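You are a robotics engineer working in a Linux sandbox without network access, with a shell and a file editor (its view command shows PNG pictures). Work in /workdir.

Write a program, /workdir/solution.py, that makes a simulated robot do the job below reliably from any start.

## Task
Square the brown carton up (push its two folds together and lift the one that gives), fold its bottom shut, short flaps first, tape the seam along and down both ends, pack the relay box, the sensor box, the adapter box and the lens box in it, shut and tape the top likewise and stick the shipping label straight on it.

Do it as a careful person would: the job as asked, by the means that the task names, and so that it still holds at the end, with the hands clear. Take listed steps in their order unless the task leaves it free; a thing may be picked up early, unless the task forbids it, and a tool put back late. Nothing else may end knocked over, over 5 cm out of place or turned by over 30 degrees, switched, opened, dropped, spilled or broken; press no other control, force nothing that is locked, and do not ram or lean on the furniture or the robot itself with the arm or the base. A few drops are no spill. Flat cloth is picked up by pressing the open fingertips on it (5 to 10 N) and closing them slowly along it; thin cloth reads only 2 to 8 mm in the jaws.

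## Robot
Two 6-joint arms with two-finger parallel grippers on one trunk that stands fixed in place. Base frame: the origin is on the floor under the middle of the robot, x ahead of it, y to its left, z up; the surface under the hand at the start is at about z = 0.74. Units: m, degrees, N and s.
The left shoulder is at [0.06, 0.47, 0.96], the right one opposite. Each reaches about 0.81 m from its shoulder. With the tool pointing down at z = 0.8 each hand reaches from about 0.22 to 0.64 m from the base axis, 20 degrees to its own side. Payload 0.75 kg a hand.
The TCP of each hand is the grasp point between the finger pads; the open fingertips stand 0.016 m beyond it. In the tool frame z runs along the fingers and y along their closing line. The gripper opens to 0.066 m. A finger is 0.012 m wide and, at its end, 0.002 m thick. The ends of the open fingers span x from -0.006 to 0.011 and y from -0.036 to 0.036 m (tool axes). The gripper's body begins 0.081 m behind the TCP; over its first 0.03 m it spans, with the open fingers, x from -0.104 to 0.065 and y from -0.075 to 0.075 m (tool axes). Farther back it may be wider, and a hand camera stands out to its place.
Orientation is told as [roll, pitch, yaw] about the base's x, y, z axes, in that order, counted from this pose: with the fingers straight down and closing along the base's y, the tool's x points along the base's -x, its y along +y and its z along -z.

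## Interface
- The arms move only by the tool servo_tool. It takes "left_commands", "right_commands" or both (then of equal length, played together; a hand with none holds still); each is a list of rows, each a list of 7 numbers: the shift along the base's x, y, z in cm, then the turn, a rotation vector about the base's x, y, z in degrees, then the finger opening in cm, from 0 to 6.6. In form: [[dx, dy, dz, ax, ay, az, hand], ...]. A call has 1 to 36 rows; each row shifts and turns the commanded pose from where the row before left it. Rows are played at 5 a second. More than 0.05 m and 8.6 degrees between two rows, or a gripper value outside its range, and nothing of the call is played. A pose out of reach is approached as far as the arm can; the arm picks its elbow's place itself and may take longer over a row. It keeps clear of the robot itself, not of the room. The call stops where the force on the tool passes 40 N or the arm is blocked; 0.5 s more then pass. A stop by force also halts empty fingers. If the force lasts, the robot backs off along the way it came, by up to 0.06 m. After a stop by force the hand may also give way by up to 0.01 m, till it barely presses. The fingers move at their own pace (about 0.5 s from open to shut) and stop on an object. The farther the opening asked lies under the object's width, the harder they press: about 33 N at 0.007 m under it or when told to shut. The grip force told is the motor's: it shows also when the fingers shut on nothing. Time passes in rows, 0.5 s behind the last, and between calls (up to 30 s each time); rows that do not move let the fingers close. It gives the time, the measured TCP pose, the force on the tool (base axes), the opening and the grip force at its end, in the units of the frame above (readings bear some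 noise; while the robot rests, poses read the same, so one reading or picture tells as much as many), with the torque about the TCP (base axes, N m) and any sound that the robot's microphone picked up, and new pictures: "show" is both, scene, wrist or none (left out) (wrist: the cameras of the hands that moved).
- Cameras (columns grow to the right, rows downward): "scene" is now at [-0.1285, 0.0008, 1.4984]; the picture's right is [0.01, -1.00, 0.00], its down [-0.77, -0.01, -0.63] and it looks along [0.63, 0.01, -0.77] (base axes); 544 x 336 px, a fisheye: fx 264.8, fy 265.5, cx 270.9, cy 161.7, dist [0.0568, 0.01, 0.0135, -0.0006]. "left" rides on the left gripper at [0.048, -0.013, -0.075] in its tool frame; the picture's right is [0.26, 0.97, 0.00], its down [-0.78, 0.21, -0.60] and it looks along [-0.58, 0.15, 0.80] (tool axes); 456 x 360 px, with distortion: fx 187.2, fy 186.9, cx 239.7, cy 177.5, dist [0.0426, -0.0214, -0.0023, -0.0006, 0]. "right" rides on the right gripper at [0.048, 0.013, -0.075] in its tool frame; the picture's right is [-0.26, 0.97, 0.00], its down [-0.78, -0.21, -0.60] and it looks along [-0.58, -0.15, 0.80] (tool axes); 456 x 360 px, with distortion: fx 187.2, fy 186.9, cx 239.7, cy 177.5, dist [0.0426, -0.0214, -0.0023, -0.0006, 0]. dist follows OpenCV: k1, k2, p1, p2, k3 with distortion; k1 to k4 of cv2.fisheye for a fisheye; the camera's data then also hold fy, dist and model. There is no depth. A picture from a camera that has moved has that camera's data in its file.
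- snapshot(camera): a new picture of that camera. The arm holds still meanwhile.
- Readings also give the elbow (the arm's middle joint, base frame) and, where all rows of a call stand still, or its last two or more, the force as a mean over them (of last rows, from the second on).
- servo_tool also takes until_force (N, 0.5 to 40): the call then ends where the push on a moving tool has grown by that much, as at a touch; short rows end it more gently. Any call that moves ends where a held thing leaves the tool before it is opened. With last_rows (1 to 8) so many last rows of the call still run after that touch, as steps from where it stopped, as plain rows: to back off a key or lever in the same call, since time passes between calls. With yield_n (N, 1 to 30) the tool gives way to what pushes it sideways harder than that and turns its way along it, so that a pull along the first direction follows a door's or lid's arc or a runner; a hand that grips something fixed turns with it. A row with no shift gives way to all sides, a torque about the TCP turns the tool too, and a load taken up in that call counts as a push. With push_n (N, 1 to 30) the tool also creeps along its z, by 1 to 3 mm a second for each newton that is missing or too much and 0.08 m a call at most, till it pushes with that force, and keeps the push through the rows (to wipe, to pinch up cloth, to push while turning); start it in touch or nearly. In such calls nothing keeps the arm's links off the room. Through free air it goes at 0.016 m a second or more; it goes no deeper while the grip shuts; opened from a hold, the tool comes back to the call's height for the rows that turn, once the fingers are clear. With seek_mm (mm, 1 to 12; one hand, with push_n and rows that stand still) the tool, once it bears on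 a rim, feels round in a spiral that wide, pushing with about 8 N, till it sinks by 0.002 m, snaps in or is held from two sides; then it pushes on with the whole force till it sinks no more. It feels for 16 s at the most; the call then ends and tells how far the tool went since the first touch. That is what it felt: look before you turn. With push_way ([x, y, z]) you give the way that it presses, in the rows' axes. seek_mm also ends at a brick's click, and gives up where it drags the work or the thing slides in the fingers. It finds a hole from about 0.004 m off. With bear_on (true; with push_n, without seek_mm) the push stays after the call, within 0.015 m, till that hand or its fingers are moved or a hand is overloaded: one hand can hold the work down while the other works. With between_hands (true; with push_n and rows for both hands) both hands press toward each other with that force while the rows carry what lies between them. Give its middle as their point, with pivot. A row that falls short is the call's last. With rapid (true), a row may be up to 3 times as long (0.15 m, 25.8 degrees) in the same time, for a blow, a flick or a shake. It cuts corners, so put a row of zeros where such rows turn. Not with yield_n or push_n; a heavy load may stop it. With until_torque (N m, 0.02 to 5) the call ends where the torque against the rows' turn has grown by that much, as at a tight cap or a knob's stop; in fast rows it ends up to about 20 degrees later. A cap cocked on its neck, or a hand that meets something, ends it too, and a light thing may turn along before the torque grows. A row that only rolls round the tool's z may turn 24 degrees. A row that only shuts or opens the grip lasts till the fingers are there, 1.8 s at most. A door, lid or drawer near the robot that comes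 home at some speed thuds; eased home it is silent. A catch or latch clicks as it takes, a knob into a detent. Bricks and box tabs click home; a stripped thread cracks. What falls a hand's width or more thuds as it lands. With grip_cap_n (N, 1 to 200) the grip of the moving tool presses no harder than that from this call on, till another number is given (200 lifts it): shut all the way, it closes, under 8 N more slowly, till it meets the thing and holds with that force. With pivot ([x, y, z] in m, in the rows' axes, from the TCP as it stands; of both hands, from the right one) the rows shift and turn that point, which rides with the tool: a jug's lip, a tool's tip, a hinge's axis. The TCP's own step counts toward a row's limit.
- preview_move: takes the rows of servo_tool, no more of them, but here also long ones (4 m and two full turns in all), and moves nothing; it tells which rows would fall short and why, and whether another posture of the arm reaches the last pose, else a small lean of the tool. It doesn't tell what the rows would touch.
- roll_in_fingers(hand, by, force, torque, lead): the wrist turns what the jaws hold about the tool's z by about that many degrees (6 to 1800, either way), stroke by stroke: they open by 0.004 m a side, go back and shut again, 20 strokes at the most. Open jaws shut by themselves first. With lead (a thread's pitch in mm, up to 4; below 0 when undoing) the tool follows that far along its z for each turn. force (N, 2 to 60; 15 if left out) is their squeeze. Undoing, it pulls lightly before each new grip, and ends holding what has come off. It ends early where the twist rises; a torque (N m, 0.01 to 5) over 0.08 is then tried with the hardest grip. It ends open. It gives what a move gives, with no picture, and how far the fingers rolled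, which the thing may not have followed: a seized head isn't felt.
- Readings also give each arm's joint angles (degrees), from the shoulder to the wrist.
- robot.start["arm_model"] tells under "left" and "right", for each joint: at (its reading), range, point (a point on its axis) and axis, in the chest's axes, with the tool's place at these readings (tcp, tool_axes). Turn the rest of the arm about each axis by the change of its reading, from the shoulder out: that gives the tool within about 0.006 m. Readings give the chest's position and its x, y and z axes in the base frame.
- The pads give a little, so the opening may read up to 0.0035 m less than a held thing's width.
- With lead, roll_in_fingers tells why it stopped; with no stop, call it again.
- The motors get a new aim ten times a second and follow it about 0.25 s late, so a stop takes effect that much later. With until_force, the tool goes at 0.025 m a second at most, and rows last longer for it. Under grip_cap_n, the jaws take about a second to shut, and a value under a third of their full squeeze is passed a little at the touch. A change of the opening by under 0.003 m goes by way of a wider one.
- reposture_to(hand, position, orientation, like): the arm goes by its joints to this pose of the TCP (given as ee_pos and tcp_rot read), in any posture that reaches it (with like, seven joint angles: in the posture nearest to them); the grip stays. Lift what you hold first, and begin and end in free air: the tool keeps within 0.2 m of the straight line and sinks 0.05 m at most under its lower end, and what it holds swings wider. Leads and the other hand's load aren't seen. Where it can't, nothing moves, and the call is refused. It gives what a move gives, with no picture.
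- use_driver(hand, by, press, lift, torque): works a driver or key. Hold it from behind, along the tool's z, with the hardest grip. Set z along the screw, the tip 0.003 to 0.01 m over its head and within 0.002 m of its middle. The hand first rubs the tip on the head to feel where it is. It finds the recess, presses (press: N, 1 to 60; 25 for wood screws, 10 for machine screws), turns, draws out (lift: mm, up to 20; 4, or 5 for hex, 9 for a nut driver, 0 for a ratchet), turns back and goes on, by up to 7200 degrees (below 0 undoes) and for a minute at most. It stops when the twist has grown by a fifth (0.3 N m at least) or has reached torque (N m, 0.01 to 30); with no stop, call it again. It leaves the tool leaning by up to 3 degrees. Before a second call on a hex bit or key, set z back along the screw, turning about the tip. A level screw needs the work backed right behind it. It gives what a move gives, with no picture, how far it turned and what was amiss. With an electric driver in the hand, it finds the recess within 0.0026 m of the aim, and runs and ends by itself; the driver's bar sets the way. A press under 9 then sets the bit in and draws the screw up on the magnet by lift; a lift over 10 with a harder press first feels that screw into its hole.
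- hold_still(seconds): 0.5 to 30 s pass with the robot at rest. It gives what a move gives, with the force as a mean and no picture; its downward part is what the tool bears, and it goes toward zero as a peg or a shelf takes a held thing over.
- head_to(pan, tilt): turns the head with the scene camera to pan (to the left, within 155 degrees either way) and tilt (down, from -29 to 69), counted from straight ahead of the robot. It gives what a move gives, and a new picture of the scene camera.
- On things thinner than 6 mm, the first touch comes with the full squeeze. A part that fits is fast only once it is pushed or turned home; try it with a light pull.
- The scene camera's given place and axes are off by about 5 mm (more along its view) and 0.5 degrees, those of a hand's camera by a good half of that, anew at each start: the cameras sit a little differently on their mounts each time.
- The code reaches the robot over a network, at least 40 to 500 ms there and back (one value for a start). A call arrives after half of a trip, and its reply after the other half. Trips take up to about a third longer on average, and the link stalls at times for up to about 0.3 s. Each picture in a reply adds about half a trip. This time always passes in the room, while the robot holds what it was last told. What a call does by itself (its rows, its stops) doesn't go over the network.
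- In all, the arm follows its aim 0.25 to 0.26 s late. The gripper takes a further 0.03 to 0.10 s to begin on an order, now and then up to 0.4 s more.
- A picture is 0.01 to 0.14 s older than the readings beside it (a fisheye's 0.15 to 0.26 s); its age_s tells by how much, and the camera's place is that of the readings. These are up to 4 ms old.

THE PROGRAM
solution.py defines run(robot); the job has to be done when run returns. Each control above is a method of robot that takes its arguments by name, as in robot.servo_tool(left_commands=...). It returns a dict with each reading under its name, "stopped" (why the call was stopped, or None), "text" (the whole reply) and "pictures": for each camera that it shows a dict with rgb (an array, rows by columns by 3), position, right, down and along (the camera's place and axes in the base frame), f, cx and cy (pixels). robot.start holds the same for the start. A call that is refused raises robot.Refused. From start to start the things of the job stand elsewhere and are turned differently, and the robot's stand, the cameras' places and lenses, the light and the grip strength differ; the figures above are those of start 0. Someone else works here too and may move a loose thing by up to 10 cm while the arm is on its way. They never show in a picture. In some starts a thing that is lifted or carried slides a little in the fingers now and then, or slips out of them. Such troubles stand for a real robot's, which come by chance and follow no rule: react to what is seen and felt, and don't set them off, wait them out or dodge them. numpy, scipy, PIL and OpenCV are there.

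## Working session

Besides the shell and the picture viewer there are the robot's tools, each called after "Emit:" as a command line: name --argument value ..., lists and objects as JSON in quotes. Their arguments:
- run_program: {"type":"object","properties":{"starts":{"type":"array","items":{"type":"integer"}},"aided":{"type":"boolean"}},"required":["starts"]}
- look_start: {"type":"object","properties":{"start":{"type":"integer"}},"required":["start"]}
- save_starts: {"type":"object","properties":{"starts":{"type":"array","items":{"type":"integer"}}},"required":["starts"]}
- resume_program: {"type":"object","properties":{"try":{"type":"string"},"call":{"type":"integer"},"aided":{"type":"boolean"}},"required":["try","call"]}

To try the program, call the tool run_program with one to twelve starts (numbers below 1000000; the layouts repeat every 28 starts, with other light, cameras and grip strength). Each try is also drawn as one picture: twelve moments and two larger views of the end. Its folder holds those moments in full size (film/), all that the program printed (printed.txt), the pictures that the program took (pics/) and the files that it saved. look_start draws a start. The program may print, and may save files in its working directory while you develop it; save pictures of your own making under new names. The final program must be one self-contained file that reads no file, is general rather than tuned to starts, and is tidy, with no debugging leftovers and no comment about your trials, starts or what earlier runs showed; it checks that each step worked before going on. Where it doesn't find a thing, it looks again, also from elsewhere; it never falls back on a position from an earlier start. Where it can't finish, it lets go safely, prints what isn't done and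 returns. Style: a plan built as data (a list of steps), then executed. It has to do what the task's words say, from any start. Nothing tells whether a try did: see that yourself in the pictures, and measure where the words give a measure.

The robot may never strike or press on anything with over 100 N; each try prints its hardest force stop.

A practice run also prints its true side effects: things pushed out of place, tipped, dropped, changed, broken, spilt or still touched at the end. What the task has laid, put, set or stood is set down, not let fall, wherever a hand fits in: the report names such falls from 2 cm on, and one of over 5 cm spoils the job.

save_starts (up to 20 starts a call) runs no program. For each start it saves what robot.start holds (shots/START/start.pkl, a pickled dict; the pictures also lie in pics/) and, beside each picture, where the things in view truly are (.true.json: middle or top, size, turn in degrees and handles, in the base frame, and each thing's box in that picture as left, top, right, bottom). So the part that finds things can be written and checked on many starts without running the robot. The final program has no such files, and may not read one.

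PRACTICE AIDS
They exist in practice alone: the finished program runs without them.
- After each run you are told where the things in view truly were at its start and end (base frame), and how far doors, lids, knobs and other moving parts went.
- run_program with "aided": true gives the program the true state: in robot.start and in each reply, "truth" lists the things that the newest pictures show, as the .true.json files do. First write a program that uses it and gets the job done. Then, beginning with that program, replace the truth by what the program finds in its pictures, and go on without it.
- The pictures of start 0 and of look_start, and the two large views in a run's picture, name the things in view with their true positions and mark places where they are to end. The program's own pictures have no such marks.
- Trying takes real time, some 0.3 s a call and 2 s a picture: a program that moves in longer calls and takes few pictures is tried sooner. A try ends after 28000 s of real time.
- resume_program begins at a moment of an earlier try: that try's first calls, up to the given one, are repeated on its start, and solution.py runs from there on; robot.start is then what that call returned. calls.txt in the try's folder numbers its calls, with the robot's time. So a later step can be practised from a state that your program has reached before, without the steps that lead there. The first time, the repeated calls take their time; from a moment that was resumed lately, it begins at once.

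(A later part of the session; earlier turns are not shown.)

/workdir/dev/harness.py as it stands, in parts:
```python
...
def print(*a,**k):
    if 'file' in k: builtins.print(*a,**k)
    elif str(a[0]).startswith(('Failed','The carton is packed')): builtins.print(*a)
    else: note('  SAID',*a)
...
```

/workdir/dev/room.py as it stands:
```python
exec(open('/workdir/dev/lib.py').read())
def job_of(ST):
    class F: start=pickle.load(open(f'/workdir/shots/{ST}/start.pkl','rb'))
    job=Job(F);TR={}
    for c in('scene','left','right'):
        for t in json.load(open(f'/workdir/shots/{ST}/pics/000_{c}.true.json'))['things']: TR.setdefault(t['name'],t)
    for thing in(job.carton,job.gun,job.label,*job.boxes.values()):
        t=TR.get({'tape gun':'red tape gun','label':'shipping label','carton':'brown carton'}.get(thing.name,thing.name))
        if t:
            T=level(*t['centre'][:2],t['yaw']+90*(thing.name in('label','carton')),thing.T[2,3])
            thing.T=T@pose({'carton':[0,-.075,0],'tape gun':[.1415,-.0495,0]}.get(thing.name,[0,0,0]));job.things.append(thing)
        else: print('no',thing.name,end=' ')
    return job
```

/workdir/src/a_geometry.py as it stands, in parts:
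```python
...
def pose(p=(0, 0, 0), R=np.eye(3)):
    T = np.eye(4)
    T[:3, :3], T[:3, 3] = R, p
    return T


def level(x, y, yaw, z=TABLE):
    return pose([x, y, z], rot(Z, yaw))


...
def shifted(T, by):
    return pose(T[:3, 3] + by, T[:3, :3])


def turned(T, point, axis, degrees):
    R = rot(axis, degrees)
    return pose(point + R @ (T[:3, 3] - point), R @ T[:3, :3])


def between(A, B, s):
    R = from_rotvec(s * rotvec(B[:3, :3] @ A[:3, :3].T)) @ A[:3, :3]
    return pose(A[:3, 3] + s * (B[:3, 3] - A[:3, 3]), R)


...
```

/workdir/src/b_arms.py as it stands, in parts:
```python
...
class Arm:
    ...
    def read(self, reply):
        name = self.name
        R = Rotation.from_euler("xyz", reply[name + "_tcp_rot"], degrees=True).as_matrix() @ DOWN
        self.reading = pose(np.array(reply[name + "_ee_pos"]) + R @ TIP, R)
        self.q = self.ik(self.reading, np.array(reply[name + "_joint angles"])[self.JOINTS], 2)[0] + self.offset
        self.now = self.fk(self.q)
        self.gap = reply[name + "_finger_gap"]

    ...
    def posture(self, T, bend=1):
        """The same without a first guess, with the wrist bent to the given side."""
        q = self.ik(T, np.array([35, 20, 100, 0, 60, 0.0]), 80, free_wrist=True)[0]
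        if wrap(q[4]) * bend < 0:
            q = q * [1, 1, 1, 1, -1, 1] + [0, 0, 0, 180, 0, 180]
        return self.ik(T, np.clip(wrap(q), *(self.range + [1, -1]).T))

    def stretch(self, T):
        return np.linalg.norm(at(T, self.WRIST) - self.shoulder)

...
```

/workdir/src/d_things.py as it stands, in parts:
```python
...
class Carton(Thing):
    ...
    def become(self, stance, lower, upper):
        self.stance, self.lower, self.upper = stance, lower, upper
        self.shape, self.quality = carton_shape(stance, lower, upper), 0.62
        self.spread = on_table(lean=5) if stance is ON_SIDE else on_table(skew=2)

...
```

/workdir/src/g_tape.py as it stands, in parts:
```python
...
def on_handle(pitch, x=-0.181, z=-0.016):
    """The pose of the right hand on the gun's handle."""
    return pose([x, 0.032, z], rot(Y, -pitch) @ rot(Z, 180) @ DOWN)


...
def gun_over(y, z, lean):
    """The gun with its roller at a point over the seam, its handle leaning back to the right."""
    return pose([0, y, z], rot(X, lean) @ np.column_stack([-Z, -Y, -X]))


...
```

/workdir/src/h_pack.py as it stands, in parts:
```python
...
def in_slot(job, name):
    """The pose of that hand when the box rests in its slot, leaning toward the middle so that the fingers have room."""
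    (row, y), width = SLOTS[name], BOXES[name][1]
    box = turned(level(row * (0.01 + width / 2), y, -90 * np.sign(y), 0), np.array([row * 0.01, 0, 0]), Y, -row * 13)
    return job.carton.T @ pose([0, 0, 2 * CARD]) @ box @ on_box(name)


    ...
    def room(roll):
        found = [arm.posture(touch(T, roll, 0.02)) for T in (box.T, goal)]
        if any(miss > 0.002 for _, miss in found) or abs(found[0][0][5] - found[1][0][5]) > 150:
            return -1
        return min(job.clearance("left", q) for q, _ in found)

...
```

Emit:
resume_program --try "045_start22" --call 89

```text
start 22: the program ran to its end; ended at 217 s after 11 calls; force stops 0; side effects: ship carton back bottom is still touched; ship carton front bottom is still touched; picture: runs/046_start22/film.png
truly, at the start (base frame, m): brown carton middle [0.41, 0.03, 0.742], turned -90.0 degrees; relay box middle [0.47, 0.22, 0.755], turned 3.0 degrees; brown carton inside top [0.365, 0.03, 0.818], turned -90.0 degrees; sensor box middle [0.335, 0.22, 0.756], turned -2.0 degrees; adapter box middle [0.605, 0.08, 0.757], turned -86.0 degrees; lens box middle [0.595, 0.21, 0.762], turned -5.0 degrees; shipping label middle [0.635, -0.115, 0.815], turned -90.0 degrees; brown carton back bottom flap middle [0.321, -0.12, 0.751], turned to 0.0 degrees (shut 90.0, open 0.0); brown carton back wall middle [0.41, -0.12, 0.751], turned to 178.0 degrees (shut 90.0, open 0.0); brown carton front bottom flap middle [0.321, 0.03, 0.742], turned to 0.0 degrees (shut 90.0, open 0.0); brown carton left bottom flap middle [0.325, 0.06, 0.748], turned to 0.0 degrees (shut 90.0, open 0.0); brown carton back top flap middle [0.499, -0.12, 0.751], turned to 0.0 degrees (shut 90.0, open 0.0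); brown carton left wall middle [0.41, 0.06, 0.748], turned to 2.0 degrees (shut 90.0, open 0.0); brown carton front top flap middle [0.499, 0.03, 0.742], turned to 0.0 degrees (shut 90.0, open 0.0); brown carton left top flap middle [0.495, 0.06, 0.748], turned to 0.0 degrees (shut 90.0, open 0.0); red tape gun middle [0.459, -0.313, 0.769], turned 5.0 degrees
truly, at the end (base frame, m): brown carton middle [0.301, -0.064, 0.866], turned -75.0 degrees; relay box middle [0.47, 0.22, 0.755], turned 3.0 degrees; brown carton inside top [0.375, -0.045, 0.911], turned -75.0 degrees; sensor box middle [0.335, 0.22, 0.756], turned -2.0 degrees; adapter box middle [0.605, 0.08, 0.757], turned -86.0 degrees; lens box middle [0.595, 0.21, 0.762], turned -5.0 degrees; shipping label middle [0.635, -0.115, 0.815], turned -90.0 degrees; brown carton left bottom flap middle [0.358, 0.023, 0.914], turned to 89.3 degrees (shut 90.0, open 0.0); brown carton front bottom flap middle [0.338, -0.054, 0.92], turned to 84.9 degrees (shut 90.0, open 0.0); brown carton back bottom flap middle [0.417, -0.032, 0.936], turned to 60.3 degrees (shut 90.0, open 0.0); brown carton left wall middle [0.348, 0.06, 0.866], turned to 90.4 degrees (shut 90.0, open 0.0); brown carton back wall middle [0.45, -0.024, 0.866], turned to 89.6 degrees (shut 90.0, open 0.0); brown carton left top flap middle [0.348, 0.06, 0.782], turned to -0.0 degrees (shut 90.0, open 0.0); brown carton back top flap middle [0.449, -0.024, 0.778], turned to 1.3 degrees (shut 90.0, open 0.0); brown carton front top flap middle [0.301, -0.064, 0.778], turned to 0.0 degrees (shut 90.0, open 0.0); label feeder middle [0.661, -0.115, 0.777], turned -90.0 degrees
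truly, parts that move: brown carton back bottom flap turns from 90 (shut) to 0 (open) degrees: 0 at the start, 0 to 67.4 on the way, 60.3 at the end; brown carton back wall turns from 90 (shut) to 0 (open) degrees: 178 at the start, 45 to 178 on the way, 89.6 at the end; brown carton front bottom flap turns from 90 (shut) to 0 (open) degrees: 0 at the start, 0 to 84.9 on the way, 84.9 at the end; brown carton left bottom flap turns from 90 (shut) to 0 (open) degrees: 0 at the start, 0 to 141.9 on the way, 89.3 at the end; brown carton back top flap turns from 90 (shut) to 0 (open) degrees: 0 at the start, 0 to 1.5 on the way, 1.3 at the end; brown carton left wall turns from 90 (shut) to 0 (open) degrees: 2 at the start, 2 to 135 on the way, 90.4 at the end; brown carton front top flap turns from 90 (shut) to 0 (open) degrees: 0 at the start, -0.1 to 2.1 on the way, 0 at the end; brown carton left top flap turns from 90 (shut) to 0 (open) degrees: 0 at the start, 0 to 0 on the way, -0 at the end
[([0.3851, 0.0661, 0.9328], [-89.8, 24.1, 11.5]), ([0.3581, -0.0146, 0.9596], [-33.1, -33.8, 116.2])]
zero0 every row is in reach
zero1.2 every row is in reach
both every row is in reach
y every row is in reach
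-y every row is in reach
r+y every row is in reach
roll every row is in reach
roll+ every row is in reach
z0 [] [-89.8, 24.0, 11.5] 0.0026 214.1
z0 both [] [-89.8, 24.0, 11.5] 0.0026 215.0
z1.2 both ["left hand out of reach, approached as far as the arm can: row 1 (row 1: the arm can't take that pose from this posture; short by 0.0 m and 3.0 degrees)"] [-90.2, 24.3, 11.6] 0.0122 216.9
```

```bash
cd /workdir; cat > /tmp/a.py <<'EOF'
exec(open('/workdir/dev/room.py').read())
job=job_of(22);A=job.right;B=job.left
path=[(-.19,.02,40),(-.17,-.02,52),(-.145,-.038,60),(-.12,-.041,60),(-.12,-.002,63),(-.12,.021,57),(-.115,.029,50),(-.108,.028,3),(-.102,.013,0),(0,.013,2),(.095,.013,16),(.145,.013,20),(.15,-.016,18),(.145,-.034,26),(.165,0,18),(.16,.05,25),(-.16,.06,20)]
for z in(.844,.918):
 for x,y,yaw in itertools.product((.37,.40,.42,.44),(-.05,-.01),(0,12)):
  out=[]
  for g in(40,50):
    top=level(x,y,yaw,z);Ts=[top@gun_over(*p)@on_handle(g) for p in path];q=A.posture(Ts[0])[0];Q=[];mm=0;S=0
    for a,b in zip(Ts,Ts[1:]):
        for s in np.linspace(0,1,9)[1:]:
            T=between(a,b,s);q,m=A.ik(T,q);Q.append(q);mm=max(mm,m);S=max(S,A.stretch(T))
    Q=np.array(Q);out.append('g%d q5min %3.0f q4 %4.0f..%4.0f q3max %3.0f S %.2f m%.3f'%(g,np.abs(Q[:,4]).min(),Q[:,3].min(),Q[:,3].max(),Q[:,2].max(),S,mm))
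  print(z,x,y,yaw,*out,'L %.2f'%B.stretch(top@pose([0,.085,0],rot(X,-42)@rot(Z,-90)@DOWN)))
EOF
python3 /tmp/a.py
```

```text
0.844 0.37 -0.05 0 g40 q5min   2 q4   97.. 174 q3max 160 S 0.52 m0.026 g50 q5min  15 q4  -46.. 123 q3max 155 S 0.53 m0.000 L 0.43
0.844 0.37 -0.05 12 g40 q5min  10 q4  -69.. 122 q3max 142 S 0.49 m0.000 g50 q5min  26 q4  -37.. 103 q3max 135 S 0.50 m0.000 L 0.40
0.844 0.37 -0.01 0 g40 q5min   9 q4  106.. 174 q3max 160 S 0.55 m0.184 g50 q5min   9 q4  -44.. 136 q3max 155 S 0.56 m0.000 L 0.40
0.844 0.37 -0.01 12 g40 q5min   6 q4  -64.. 131 q3max 142 S 0.52 m0.000 g50 q5min  22 q4  -36.. 111 q3max 135 S 0.54 m0.000 L 0.37
0.844 0.4 -0.05 0 g40 q5min   4 q4  101.. 153 q3max 154 S 0.53 m0.000 g50 q5min  17 q4  -43.. 122 q3max 149 S 0.54 m0.000 L 0.45
0.844 0.4 -0.05 12 g40 q5min  11 q4  -66.. 120 q3max 135 S 0.50 m0.000 g50 q5min  25 q4  -32.. 102 q3max 129 S 0.51 m0.000 L 0.42
0.844 0.4 -0.01 0 g40 q5min   7 q4  107.. 174 q3max 154 S 0.56 m0.154 g50 q5min  11 q4  -41.. 133 q3max 149 S 0.57 m0.000 L 0.42
0.844 0.4 -0.01 12 g40 q5min   8 q4  -60.. 129 q3max 135 S 0.53 m0.000 g50 q5min  24 q4  -32.. 109 q3max 129 S 0.55 m0.000 L 0.39
0.844 0.42 -0.05 0 g40 q5min   5 q4  102.. 156 q3max 150 S 0.53 m0.000 g50 q5min  17 q4  -41.. 121 q3max 145 S 0.55 m0.000 L 0.46
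0.844 0.42 -0.05 12 g40 q5min  12 q4  -63.. 119 q3max 131 S 0.50 m0.000 g50 q5min  25 q4  -30.. 101 q3max 124 S 0.52 m0.000 L 0.43
0.844 0.42 -0.01 0 g40 q5min   5 q4  109.. 174 q3max 150 S 0.57 m0.102 g50 q5min  12 q4  -39.. 132 q3max 145 S 0.58 m0.000 L 0.44
0.844 0.42 -0.01 12 g40 q5min  10 q4  -58.. 127 q3max 131 S 0.54 m0.000 g50 q5min  25 q4  -30.. 107 q3max 125 S 0.56 m0.000 L 0.41
0.844 0.44 -0.05 0 g40 q5min   4 q4  102.. 159 q3max 146 S 0.54 m0.000 g50 q5min  18 q4  -38.. 120 q3max 140 S 0.55 m0.000 L 0.48
0.844 0.44 -0.05 12 g40 q5min  13 q4  -60.. 118 q3max 127 S 0.51 m0.000 g50 q5min  25 q4  -29..  99 q3max 120 S 0.53 m0.000 L 0.45
0.844 0.44 -0.01 0 g40 q5min   4 q4  113.. 174 q3max 146 S 0.58 m0.051 g50 q5min  13 q4  -36.. 130 q3max 141 S 0.59 m0.000 L 0.46
0.844 0.44 -0.01 12 g40 q5min  11 q4  -54.. 125 q3max 127 S 0.55 m0.000 g50 q5min  26 q4  -29.. 105 q3max 120 S 0.56 m0.000 L 0.42
0.918 0.37 -0.05 0 g40 q5min  12 q4  -55.. 133 q3max 159 S 0.55 m0.000 g50 q5min  29 q4  -37.. 109 q3max 153 S 0.56 m0.000 L 0.44
0.918 0.37 -0.05 12 g40 q5min  23 q4  -51.. 112 q3max 141 S 0.52 m0.000 g50 q5min  37 q4  -30..  94 q3max 134 S 0.54 m0.000 L 0.41
0.918 0.37 -0.01 0 g40 q5min   7 q4  -53.. 151 q3max 158 S 0.58 m0.000 g50 q5min  22 q4  -36.. 121 q3max 153 S 0.59 m0.000 L 0.42
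0.918 0.37 -0.01 12 g40 q5min  18 q4  -49.. 121 q3max 141 S 0.55 m0.000 g50 q5min  34 q4  -30.. 100 q3max 134 S 0.57 m0.000 L 0.38
0.918 0.4 -0.05 0 g40 q5min  13 q4  -53.. 132 q3max 153 S 0.55 m0.000 g50 q5min  29 q4  -34.. 109 q3max 147 S 0.57 m0.000 L 0.46
0.918 0.4 -0.05 12 g40 q5min  24 q4  -47.. 110 q3max 135 S 0.53 m0.000 g50 q5min  37 q4  -28..  93 q3max 127 S 0.55 m0.000 L 0.43
0.918 0.4 -0.01 0 g40 q5min   6 q4  -51.. 147 q3max 153 S 0.59 m0.000 g50 q5min  23 q4  -34.. 119 q3max 147 S 0.60 m0.000 L 0.44
0.918 0.4 -0.01 12 g40 q5min  20 q4  -45.. 119 q3max 135 S 0.56 m0.000 g50 q5min  35 q4  -28..  99 q3max 128 S 0.58 m0.000 L 0.41
0.918 0.42 -0.05 0 g40 q5min  14 q4  -51.. 132 q3max 149 S 0.56 m0.000 g50 q5min  29 q4  -33.. 108 q3max 143 S 0.58 m0.000 L 0.48
0.918 0.42 -0.05 12 g40 q5min  24 q4  -44.. 109 q3max 130 S 0.53 m0.000 g50 q5min  37 q4  -27..  92 q3max 123 S 0.56 m0.000 L 0.45
0.918 0.42 -0.01 0 g40 q5min   7 q4  -49.. 145 q3max 149 S 0.59 m0.000 g50 q5min  23 q4  -33.. 118 q3max 143 S 0.61 m0.362 L 0.45
0.918 0.42 -0.01 12 g40 q5min  21 q4  -43.. 117 q3max 130 S 0.57 m0.000 g50 q5min  36 q4  -27..  97 q3max 123 S 0.59 m0.000 L 0.42
0.918 0.44 -0.05 0 g40 q5min  14 q4  -49.. 131 q3max 145 S 0.57 m0.000 g50 q5min  29 q4  -32.. 108 q3max 139 S 0.59 m0.000 L 0.49
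0.918 0.44 -0.05 12 g40 q5min  25 q4  -41.. 108 q3max 126 S 0.54 m0.000 g50 q5min  37 q4  -25..  91 q3max 118 S 0.56 m0.000 L 0.46
0.918 0.44 -0.01 0 g40 q5min   8 q4  -47.. 143 q3max 145 S 0.60 m0.000 g50 q5min  24 q4  -32.. 117 q3max 139 S 0.62 m0.349 L 0.47
0.918 0.44 -0.01 12 g40 q5min  22 q4  -40.. 115 q3max 126 S 0.57 m0.000 g50 q5min  37 q4  -26..  96 q3max 119 S 0.60 m0.000 L 0.44
```

```bash
cd /workdir; cat > /tmp/a.py <<'EOF'
exec(open('/workdir/dev/room.py').read())
job=job_of(22);A=job.right;B=job.left
path=[(-.19,.02,40),(-.17,-.02,52),(-.145,-.038,60),(-.12,-.041,60),(-.12,-.002,63),(-.12,.021,57),(-.115,.029,50),(-.108,.028,3),(-.102,.013,0),(0,.013,2),(.095,.013,16),(.145,.013,20),(.15,-.016,18),(.145,-.034,26),(.165,0,18),(.16,.05,25),(-.16,.06,20)]
def run_(A,Ts):
    q=A.posture(Ts[0])[0];Q=[];mm=0;S=0
    for a,b in zip(Ts,Ts[1:]):
        for s in np.linspace(0,1,9)[1:]:
            T=between(a,b,s);q,m=A.ik(T,q);Q.append(q);mm=max(mm,m);S=max(S,A.stretch(T))
    Q=np.array(Q);return 'q5 %3.0f S %.2f m%.3f'%(np.abs(Q[:,4]).min(),S,mm)
job.carton.become(UPRIGHT,SHUT,(-30,0))
for x,y,yaw in itertools.product((.35,.365),(-.04,-.02),(8,16,22,28)):
    job.carton.T=level(x,y,yaw);top=job.carton.top
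    S=[B.stretch(shifted(in_slot(job,n),.035*Z)) for n in BOXES]
    st=top@pose([0,.085,0],rot(X,-42)@rot(Z,-90)@DOWN)
    print(x,y,yaw,np.round(S,3),[run_(A,[top@gun_over(*p)@on_handle(g) for p in path]) for g in(43,50)],B.posture(st)[0].round())
for st in(22,1,9):
    job=job_of(st);P=job.gun.T
    print([job.right.posture(turned(P,at(P,[.012,0,-.029]),P[:3,1],a)@on_handle(g))[0].round() for a,g in((0,5),(11,30),(22,55))])
EOF
python3 /tmp/a.py
```

```text
0.35 -0.04 8 [0.6   0.592 0.572 0.586] ['q5   9 S 0.50 m0.000', 'q5  20 S 0.51 m0.000'] [ 48.  22. 112.  68.  24. -93.]
0.35 -0.04 16 [0.598 0.595 0.574 0.582] ['q5  16 S 0.48 m0.000', 'q5  25 S 0.50 m0.000'] [ 52.  20. 115.  73.  15. -89.]
0.35 -0.04 22 [0.597 0.597 0.575 0.58 ] ['q5  19 S 0.47 m0.000', 'q5  21 S 0.49 m0.000'] [ 56.  19. 117.  74.   9. -83.]
0.35 -0.04 28 [0.596 0.599 0.577 0.577] ['q5  13 S 0.46 m0.000', 'q5  18 S 0.48 m0.000'] [ 59.  19. 118.  50.   2. -52.]
0.35 -0.02 8 [0.583 0.575 0.555 0.569] ['q5   7 S 0.52 m0.000', 'q5  18 S 0.53 m0.000'] [ 46.  20. 115.  71.  25. -98.]
0.35 -0.02 16 [0.581 0.578 0.556 0.565] ['q5  14 S 0.50 m0.000', 'q5  25 S 0.51 m0.000'] [ 50.  18. 119.  78.  16. -96.]
0.35 -0.02 22 [0.58  0.58  0.558 0.563] ['q5  20 S 0.49 m0.000', 'q5  22 S 0.50 m0.000'] [ 54.  17. 121.  84.  10. -94.]
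0.35 -0.02 28 [0.579 0.581 0.559 0.56 ] ['q5  15 S 0.48 m0.000', 'q5  20 S 0.49 m0.000'] [ 58.  17. 122.  92.   3. -95.]
0.365 -0.04 8 [0.608 0.599 0.579 0.594] ['q5  10 S 0.51 m0.000', 'q5  21 S 0.52 m0.000'] [ 46.  24. 109.  66.  25. -92.]
0.365 -0.04 16 [0.606 0.602 0.581 0.59 ] ['q5  17 S 0.49 m0.000', 'q5  24 S 0.50 m0.000'] [ 50.  22. 113.  70.  17. -87.]
0.365 -0.04 22 [0.605 0.604 0.582 0.588] ['q5  18 S 0.48 m0.000', 'q5  21 S 0.49 m0.000'] [ 54.  20. 115.  70.  10. -80.]
0.365 -0.04 28 [0.604 0.606 0.584 0.585] ['q5  12 S 0.46 m0.000', 'q5  19 S 0.48 m0.000'] [ 57.  20. 116.  53.   4. -56.]
0.365 -0.02 8 [0.591 0.582 0.562 0.577] ['q5   8 S 0.52 m0.000', 'q5  19 S 0.53 m0.000'] [ 44.  22. 113.  68.  26. -96.]
0.365 -0.02 16 [0.589 0.585 0.564 0.574] ['q5  15 S 0.51 m0.000', 'q5  26 S 0.52 m0.000'] [ 48.  19. 117.  74.  18. -93.]
0.365 -0.02 22 [0.588 0.587 0.565 0.571] ['q5  20 S 0.49 m0.000', 'q5  22 S 0.51 m0.000'] [ 52.  18. 119.  79.  11. -91.]
0.365 -0.02 28 [0.587 0.589 0.567 0.569] ['q5  14 S 0.48 m0.000', 'q5  20 S 0.50 m0.000'] [ 56.  18. 120.  80.   4. -84.]
[array([  22.,   25.,  117.,   -3.,   33., -161.]), array([  24.,   16.,  127.,  -18.,   20., -145.]), array([ 26.,  10., 133., -65.,  12., -98.])]
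[array([  25.,   21.,  126.,   -4.,   29., -156.]), array([  28.,   11.,  135.,  -26.,   18., -133.]), array([ 31.,   5., 141., -75.,  15., -82.])]
[array([  23.,   31.,  105.,   -3.,   39., -159.]), array([  25.,   22.,  115.,  -16.,   25., -146.]), array([  27.,   17.,  122.,  -51.,   16., -110.])]
```

```bash
cd /workdir && wc src/*.py && cat src/a_geometry.py src/b_arms.py
```

```text
  158   600  4402 src/a_geometry.py
  283  1657 14011 src/b_arms.py
  244  1687 12677 src/c_vision.py
  107   648  4646 src/d_things.py
  132   869  6830 src/e_survey.py
  273  1829 14150 src/f_carton.py
  160   875  7338 src/g_tape.py
  123   742  5673 src/h_pack.py
   74   427  3832 src/i_label.py
   74   350  2890 src/k_plan.py
 1628  9684 76449 total
"""Squares a flat carton up, closes and tapes its bottom, packs four boxes, seals the top and labels it.

The job is the list PLAN at the end of this file. Each step looks, acts and checks its result.
Poses are 4 x 4 matrices in the base frame; lengths are in m, angles in degrees, forces in N.
"""
import itertools

import cv2
import numpy as np
from scipy.spatial.transform import Rotation

X, Y, Z = np.eye(3)
HANDS = ("left", "right")
SIDE = {"left": 1.0, "right": -1.0}
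DOWN = np.diag([-1.0, 1.0, -1.0])
TIP = np.array([0.0025, 0.0, 0.016])
OPEN = 0.066
TABLE = 0.74


class Trouble(Exception):
    """A step did not give what it should."""


class Stopped(Trouble):
    """The robot broke a move off."""


def expect(holds, otherwise):
    if not holds:
        raise Trouble(otherwise)


# ---------------------------------------------------------------- geometry

def unit(v):
    v = np.asarray(v, float)
    return v / np.linalg.norm(v, axis=-1, keepdims=True)


def sin(degrees):
    return np.sin(np.radians(degrees))


def cos(degrees):
    return np.cos(np.radians(degrees))


def wrap(degrees, period=360.0):
    return (degrees + period / 2) % period - period / 2


def from_rotvec(v):
    return Rotation.from_rotvec(np.radians(v)).as_matrix()


def rot(axis, degrees):
    return from_rotvec(unit(axis) * degrees)


def rotvec(R):
    return np.degrees(Rotation.from_matrix(R).as_rotvec())


def axes(z, x=None, y=None):
    """The rotation with this z whose x, or y, lies nearest to the one given."""
    z = unit(z)
    if x is None:
        x = np.cross(y, z)
    x = unit(x - np.dot(x, z) * z)
    return np.column_stack([x, np.cross(z, x), z])


def pose(p=(0, 0, 0), R=np.eye(3)):
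    T = np.eye(4)
    T[:3, :3], T[:3, 3] = R, p
    return T


def level(x, y, yaw, z=TABLE):
    return pose([x, y, z], rot(Z, yaw))


def yaw_of(T):
    return np.degrees(np.arctan2(T[1, 0], T[0, 0]))


def inv(T):
    return np.linalg.inv(T)


def at(T, points):
    return np.asarray(points, float) @ T[:3, :3].T + T[:3, 3]


def shifted(T, by):
    return pose(T[:3, 3] + by, T[:3, :3])


def turned(T, point, axis, degrees):
    R = rot(axis, degrees)
    return pose(point + R @ (T[:3, 3] - point), R @ T[:3, :3])


def between(A, B, s):
    R = from_rotvec(s * rotvec(B[:3, :3] @ A[:3, :3].T)) @ A[:3, :3]
    return pose(A[:3, 3] + s * (B[:3, 3] - A[:3, 3]), R)


def apart(A, B):
    """How far two poses are from each other: a length and an angle."""
    return np.linalg.norm(B[:3, 3] - A[:3, 3]), np.linalg.norm(rotvec(B[:3, :3] @ A[:3, :3].T))


def near(A, B, length, angle):
    far, turn = apart(A, B)
    return far < length and turn < angle


class Prism:
    """A convex body: a polygon, given counter-clockwise, drawn out along the z of its pose."""

    def __init__(self, polygon, low, high, T=np.eye(4), colour=None):
        polygon, self.colour = np.asarray(polygon, float), colour
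        rings = [at(T, np.c_[polygon, np.full(len(polygon), z)]) for z in (low, high)]
        self.corners = np.vstack(rings)
        self.edges = [(a, b) for ring in rings for a, b in zip(ring, np.roll(ring, -1, 0))] + list(zip(*rings))
        sides = unit(np.cross(np.roll(rings[0], -1, 0) - rings[0], T[:3, 2]))
        self.normals = np.vstack([sides, -T[:3, 2], T[:3, 2]])
        self.offsets = np.sum(self.normals * np.vstack([rings[0], rings[0][0], rings[1][0]]), 1)

    def distance(self, points):
        return (points @ self.normals.T - self.offsets).max(-1)

    def depth(self, eye, points):
        """Where the rays from the eye through the points enter the body: 1 at the point, infinite for a miss."""
        rate = (points - eye) @ self.normals.T
        rate[np.abs(rate) < 1e-12] = 1e-12
        reach = (self.offsets - self.normals @ eye) / rate
        enter, leave = np.where(rate < 0, reach, 0).max(-1), np.where(rate > 0, reach, np.inf).min(-1)
        return np.where(enter < leave, enter, np.inf)


def block(x, y, z, T=np.eye(4), colour=None):
    """A cuboid that spans these three ranges."""
    (x0, x1), (y0, y1) = sorted(x), sorted(y)
    return Prism([(x0, y0), (x1, y0), (x1, y1), (x0, y1)], min(z), max(z), T, colour)


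def disc(centre, radius, z, colour=None):
    angles = np.arange(0, 360, 15)
    return Prism(np.c_[cos(angles), sin(angles)] * radius * 1.006 + centre, min(z), max(z), colour=colour)


def both(half):
    return -half, half


# ---------------------------------------------------------------- the arms

class Arm:
    """Kinematics of one soft arm. All poses are those of the point between the fingertips."""

    JOINTS = [0, 1, 3, 4, 5, 6]
    PLAY = np.array([0.15, 0.15, 0.55, 0.2, 0.25, 0.18])
    PLAY_PER_LEVER = np.array([0, 2.2, 0, 0, 0, 0])
    SAG_PER_LEVER = np.array([0, 2.7, 1.5, 0, 0, 0])
    GIVE = np.array([0.4, 0.3, 0.2, 0.8, 0.5, 1.0])
    WRIST = np.array([0, 0, -0.216])
    BALLS = np.array([[0, 0, -0.05, 0.025], [0, -0.045, -0.125, 0.035], [0, 0.045, -0.125, 0.035],
                      [-0.075, 0, -0.145, 0.038], [0.046, 0, -0.091, 0.024], [0, 0, -0.17, 0.045]])

    def __init__(self, name, start):
        model, chest = start["arm_model"][name], np.array(start["chest position"])
        self.name = name
        self.zero = np.array(model["at"])[self.JOINTS]
        self.range = np.array(model["range"])[self.JOINTS]
        self.points = np.array(model["point"])[self.JOINTS] + chest
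        self.axes = unit(np.array(model["axis"])[self.JOINTS])
        self.shoulder = self.points[1]
        R = Rotation.from_matrix(np.array(model["tool_axes"]).T).as_matrix()
        self.tool = pose(np.array(model["tcp"]) + chest + R @ TIP, R)
        self.offset = np.zeros(6)
        self.carry()
        self.read(start)
        self.grip = min(OPEN, self.gap)
        self.restart()
        self.command = self.fk(self.lead(self.q))

    def carry(self, thing=None, balls=(), weight=0.0, middle=(0, 0, 0), contact=(0, 0, 0)):
        """Notes what the hand holds: its bulk, its weight, and the point with which it presses."""
        self.holds, self.load, self.weight = thing, np.reshape(balls, (-1, 4)), weight
        self.middle, self.contact = np.array(middle, float), np.array(contact, float)

    def read(self, reply):
        name = self.name
        R = Rotation.from_euler("xyz", reply[name + "_tcp_rot"], degrees=True).as_matrix() @ DOWN
        self.reading = pose(np.array(reply[name + "_ee_pos"]) + R @ TIP, R)
        self.q = self.ik(self.reading, np.array(reply[name + "_joint angles"])[self.JOINTS], 2)[0] + self.offset
        self.now = self.fk(self.q)
        self.gap = reply[name + "_finger_gap"]

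    def restart(self):
        """Goes on from where the hand is, as the robot does after a stop."""
        self.command, self.goal, self.aim = self.reading.copy(), self.now.copy(), self.q.copy()
        self.slip, self.push = np.zeros(6), np.zeros(3)

    def chain(self, q):
        turns = from_rotvec(self.axes * (q - self.zero)[:, None])
        T, ways, points = np.eye(4), [], []
        for R, way, point in zip(turns, self.axes, self.points):
            ways.append(T[:3, :3] @ way)
            points.append(at(T, point))
            T = T @ pose(point - R @ point, R)
        return T @ self.tool, np.array(ways), np.array(points)

    def fk(self, q):
        return self.chain(q)[0]

    def ik(self, T, q, rounds=40, free_wrist=False):
        """Joint angles for a pose, from q on, and by how much they miss it."""
        limits = self.range + [1, -1]
        if free_wrist:
            limits[3:] = -720, 720
        for _ in range(rounds):
            now, ways, points = self.chain(q)
            miss = np.r_[T[:3, 3] - now[:3, 3], 0.2 * np.radians(rotvec(T[:3, :3] @ now[:3, :3].T))]
            if np.linalg.norm(miss) < 5e-5:
                break
            J = np.vstack([np.cross(ways, now[:3, 3] - points).T, 0.2 * ways.T])
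            step = np.degrees(J.T @ np.linalg.solve(J @ J.T + 5e-5 * np.eye(6), miss))
            q = np.clip(q + step * min(1.0, 20 / np.abs(step).max()), *limits.T)
        return q, np.linalg.norm(miss)

    def posture(self, T, bend=1):
        """The same without a first guess, with the wrist bent to the given side."""
        q = self.ik(T, np.array([35, 20, 100, 0, 60, 0.0]), 80, free_wrist=True)[0]
        if wrap(q[4]) * bend < 0:
            q = q * [1, 1, 1, 1, -1, 1] + [0, 0, 0, 180, 0, 180]
        return self.ik(T, np.clip(wrap(q), *(self.range + [1, -1]).T))

    def stretch(self, T):
        return np.linalg.norm(at(T, self.WRIST) - self.shoulder)

    def balls(self, q):
        """Balls that cover the forearm, the hand and its load: rows of x, y, z and radius."""
        T, _, points = self.chain(q)
        tips = [[0, side * self.grip / 2, -0.01, 0.01] for side in (-1, 1)]
        hand = np.vstack([tips, self.BALLS, self.load])
        forearm = np.linspace(points[2], points[4], 6)
        return np.vstack([np.c_[at(T, hand[:, :3]), hand[:, 3]], np.c_[forearm, np.full(6, 0.04)]])

    def levers(self, q):
        """Each joint's lever for the weight of the hand."""
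        T, ways, points = self.chain(q)
        return np.cross(ways, at(T, [0, 0, -0.126]) - points)[:, 2]

    def lead(self, q):
        """The angles to ask for so that sag, load and friction leave the joints at q."""
        lever = self.levers(q)
        play = self.PLAY + self.PLAY_PER_LEVER * np.abs(lever)
        T, ways, points = self.chain(q)
        give = self.GIVE * (np.cross(ways, at(T, self.contact) - points) @ self.push
                            + np.cross(ways, at(T, self.middle) - points)[:, 2] * self.weight)
        return q - self.offset + self.SAG_PER_LEVER * lever + self.slip * play + give

    def command_for(self, q):
        self.slip, self.aim = np.clip(self.slip + (q - self.aim) / 0.06, -1, 1), q
        return self.fk(self.lead(q)) @ pose(-TIP)

    def row(self, q=None):
        """The next row for servo_tool, which takes the joints to q."""
        old = self.command @ pose(-TIP)
        new = old if q is None else self.command_for(q)
        far, angle = apart(old, new)
        new = between(old, new, min(1.0, 0.049 / max(far, 1e-9), 8.5 / max(angle, 1e-9)))
        self.command = new @ pose(TIP)
        shift, turn = new[:3, 3] - old[:3, 3], rotvec(new[:3, :3] @ old[:3, :3].T)
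        return [float(v) for v in (*(100 * shift), *turn, min(6.6, 100 * self.grip))]


def finger_corners(grip):
    """Points on the bulging side of the two wedge-shaped fingers."""
    return np.array([(0.008 + 0.35 * back, side * (grip / 2 + outer * (0.002 + 0.36 * back)), -back)
                     for back in np.arange(0, 0.09, 0.012) for side in (-1, 1) for outer in (0, 1)])


def leg(step=0.03, rows=1, **aims):
    """A straight piece of a move.

    For either hand it may give the pose to end at (left), the opening (left_grip) and
    the force to put on what the hand touches (left_push). A hand not named holds still.
    """
    return dict(aims, step=step, rows=rows)


class Rig:
    """The robot: straight moves, moves through free air, pictures and sounds."""

    ROWS_PER_CALL = 36
    MARGIN = 0.025

    def __init__(self, robot):
        self.robot, self.readings = robot, dict(robot.start)
        self.arms = {hand: Arm(hand, self.readings) for hand in HANDS}
        self.left, self.right = self.arms["left"], self.arms["right"]
        self.mounts = {camera: np.eye(4) for camera in ("scene", *HANDS)}
        self.whites, self.things, self.sounds = {}, [], ""

    def take(self, reply):
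        self.readings.update(reply)
        self.sounds += " ".join(line for line in reply["text"].split("\n") if line.startswith("heard"))
        for arm in self.arms.values():
            arm.read(self.readings)
        return reply

    def heard(self, word):
        return word in self.sounds

    def wait(self, seconds):
        self.take(self.robot.hold_still(seconds=seconds))

    def look(self, camera):
        """A new picture, with the place at which its camera truly is."""
        view = View(self.take(self.robot.snapshot(camera=camera))["pictures"][camera])
        if camera in HANDS:
            view.T = self.arms[camera].now @ inv(self.arms[camera].reading) @ view.T
        view.T = view.T @ self.mounts[camera]
        if camera not in self.whites:
            self.whites[camera] = view.table_colour()
        view.balance(self.whites[camera])
        return view

    def play(self, rows):
        self.sounds = ""
        for first in range(0, max(map(len, rows.values())), self.ROWS_PER_CALL):
            commands = {hand + "_commands": part[first:first + self.ROWS_PER_CALL] for hand, part in rows.items()}
            stopped = self.take(self.robot.servo_tool(**commands))["stopped"]
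            if stopped:
                for hand in rows:
                    self.arms[hand].restart()
                raise Stopped(f"a move was stopped ({stopped.split(' (the')[0]})")

    def go(self, *legs):
        """Moves the hands along straight legs."""
        rows = {hand: [] for hand in HANDS if any(key.startswith(hand) for part in legs for key in part)}
        for part in legs:
            count = part["rows"]
            for hand in rows:
                far, angle = apart(self.arms[hand].goal, part.get(hand, self.arms[hand].goal))
                count = max(count, int(np.ceil(max(far / part["step"], angle / 5.5) - 1e-6)))
            for hand in rows:
                arm = self.arms[hand]
                arm.grip = part.get(hand + "_grip", arm.grip)
                if hand not in part and hand + "_push" not in part:
                    rows[hand] += [arm.row()] * count
                    continue
                start, end = arm.goal, part.get(hand, arm.goal)
                pushes = np.linspace(arm.push, part.get(hand + "_push", np.zeros(3)), count + 1)
                for k in range(1, count + 1):
                    arm.push = pushes[k]
                    q, miss = arm.ik(between(start, end, k / count), arm.aim)
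                    if miss > .002 or np.abs(q - arm.aim).max() > 25: note("IK", hand, round(miss, 4), q.round(), once=1)  #D
                    rows[hand].append(arm.row(q))
                arm.goal = end
        self.play(rows)

    def insist(self, *legs):
        """The same, but where friction stops the move, it is taken up again from there."""
        for _ in range(2):
            try:
                return self.go(*legs)
            except Stopped:
                hand = next(hand for hand in HANDS if hand in legs[0])
                nearest = np.argmin([apart(self.arms[hand].now, part[hand])[0] for part in legs])
                legs = legs[nearest:]
        return self.go(*legs)

    def clearance(self, hand, q, other=None):
        """How far an arm at q is from the table, the things on it and the other arm."""
        partner = self.right if hand == "left" else self.left
        balls, others = self.arms[hand].balls(q), partner.balls(partner.aim if other is None else other)
        points = balls[:, :3]
        gaps = [points[:, 2] - TABLE, (np.linalg.norm(points[:, None] - others[:, :3], axis=2) - others[:, 3]).min(1)]
        gaps += [thing.distance(points) for thing in self.things if thing is not self.arms[hand].holds]
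        return (np.min(gaps, 0) - balls[:, 3]).min()

    def route(self, hand, q):
        """A way by the joints to q, arched as far as it takes to keep clear."""
        start, shares, best = self.arms[hand].aim, np.linspace(0, 1, 17), None
        ends = [self.clearance(hand, end) - 0.003 for end in (start, q)]
        wanted = np.minimum(self.MARGIN, np.minimum(ends[0] + 0.1 * shares, ends[1] + 0.1 * shares[::-1]))
        for lift, swing in itertools.product((0, 8, 16, 26, 36), (0, -15, -30)):
            way = start + np.outer(shares, q - start) + np.outer(sin(180 * shares), [swing, -lift, 0, 0, 0, 0])
            room = min(self.clearance(hand, point) - least for point, least in zip(way, wanted))
            if best is None or room > best[0]:
                best = room, way
            if room >= 0:
                break
        if best[0] < 0 or lift or swing: note("route", hand, lift, swing, round(best[0], 3), np.round(ends, 3))  #D
        return best[1]

    def travel(self, hand, T, bend=1, grip=None):
        """Takes a hand through free air to a pose."""
        arm = self.arms[hand]
        q, miss = arm.posture(T, bend)
        if miss > .002: note("IK travel", hand, round(miss, 4), q.round())  #D
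        expect(miss < 0.02, f"the {hand} hand cannot reach where it has to go")
        arm.grip, arm.push = arm.grip if grip is None else grip, np.zeros(3)
        way = self.route(hand, q)
        spans = [apart(arm.fk(a), arm.fk(b)) + (np.abs(b - a).max(),) for a, b in zip(way, way[1:])]
        times = np.r_[0, np.cumsum(np.max(np.array(spans) / [0.038, 7.0, 10.0], 1) + 1e-6)]
        moments = np.linspace(0, times[-1], int(times[-1]) + 2)[1:]
        arm.goal = arm.fk(q)
        self.play({hand: [arm.row(np.array([np.interp(t, times, joint) for joint in way.T])) for t in moments]})
        if not near(arm.now, arm.goal, 0.008, 3) or np.abs(arm.q - q).max() > 30:
            note("resync", hand, np.round(apart(arm.now, arm.goal), 3), arm.q.round(), q.round())  #D
            self.reposture(hand, q)

    def reposture(self, hand, q):
        """Has the robot itself take an arm to q, which also brings its command and ours together again."""
        arm = self.arms[hand]
        T = arm.command_for(q)
        angles = Rotation.from_matrix(T[:3, :3] @ DOWN).as_euler("xyz", degrees=True)
        try:
            self.take(self.robot.reposture_to(hand=hand, position=T[:3, 3].tolist(), orientation=angles.tolist(),
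                                              like=np.insert(q, 2, 0).tolist()))
        except self.robot.Refused as refusal:
            raise Trouble(f"the {hand} arm cannot get into its posture") from refusal
        arm.command, arm.goal = T @ pose(TIP), arm.fk(q)

    def lift(self, by, *hands):
        self.go(leg(**{hand: shifted(self.arms[hand].goal, Z * by) for hand in hands}))

    def park(self, *hands):
        """Takes hands to the side, where they hide nothing from the scene camera."""
        for hand in hands:
            side = SIDE[hand]
            self.travel(hand, pose([0.30, 0.34 * side - 0.04, 1.04], rot(X, -25 * side) @ rot(Z, -45 * side) @ DOWN))
```

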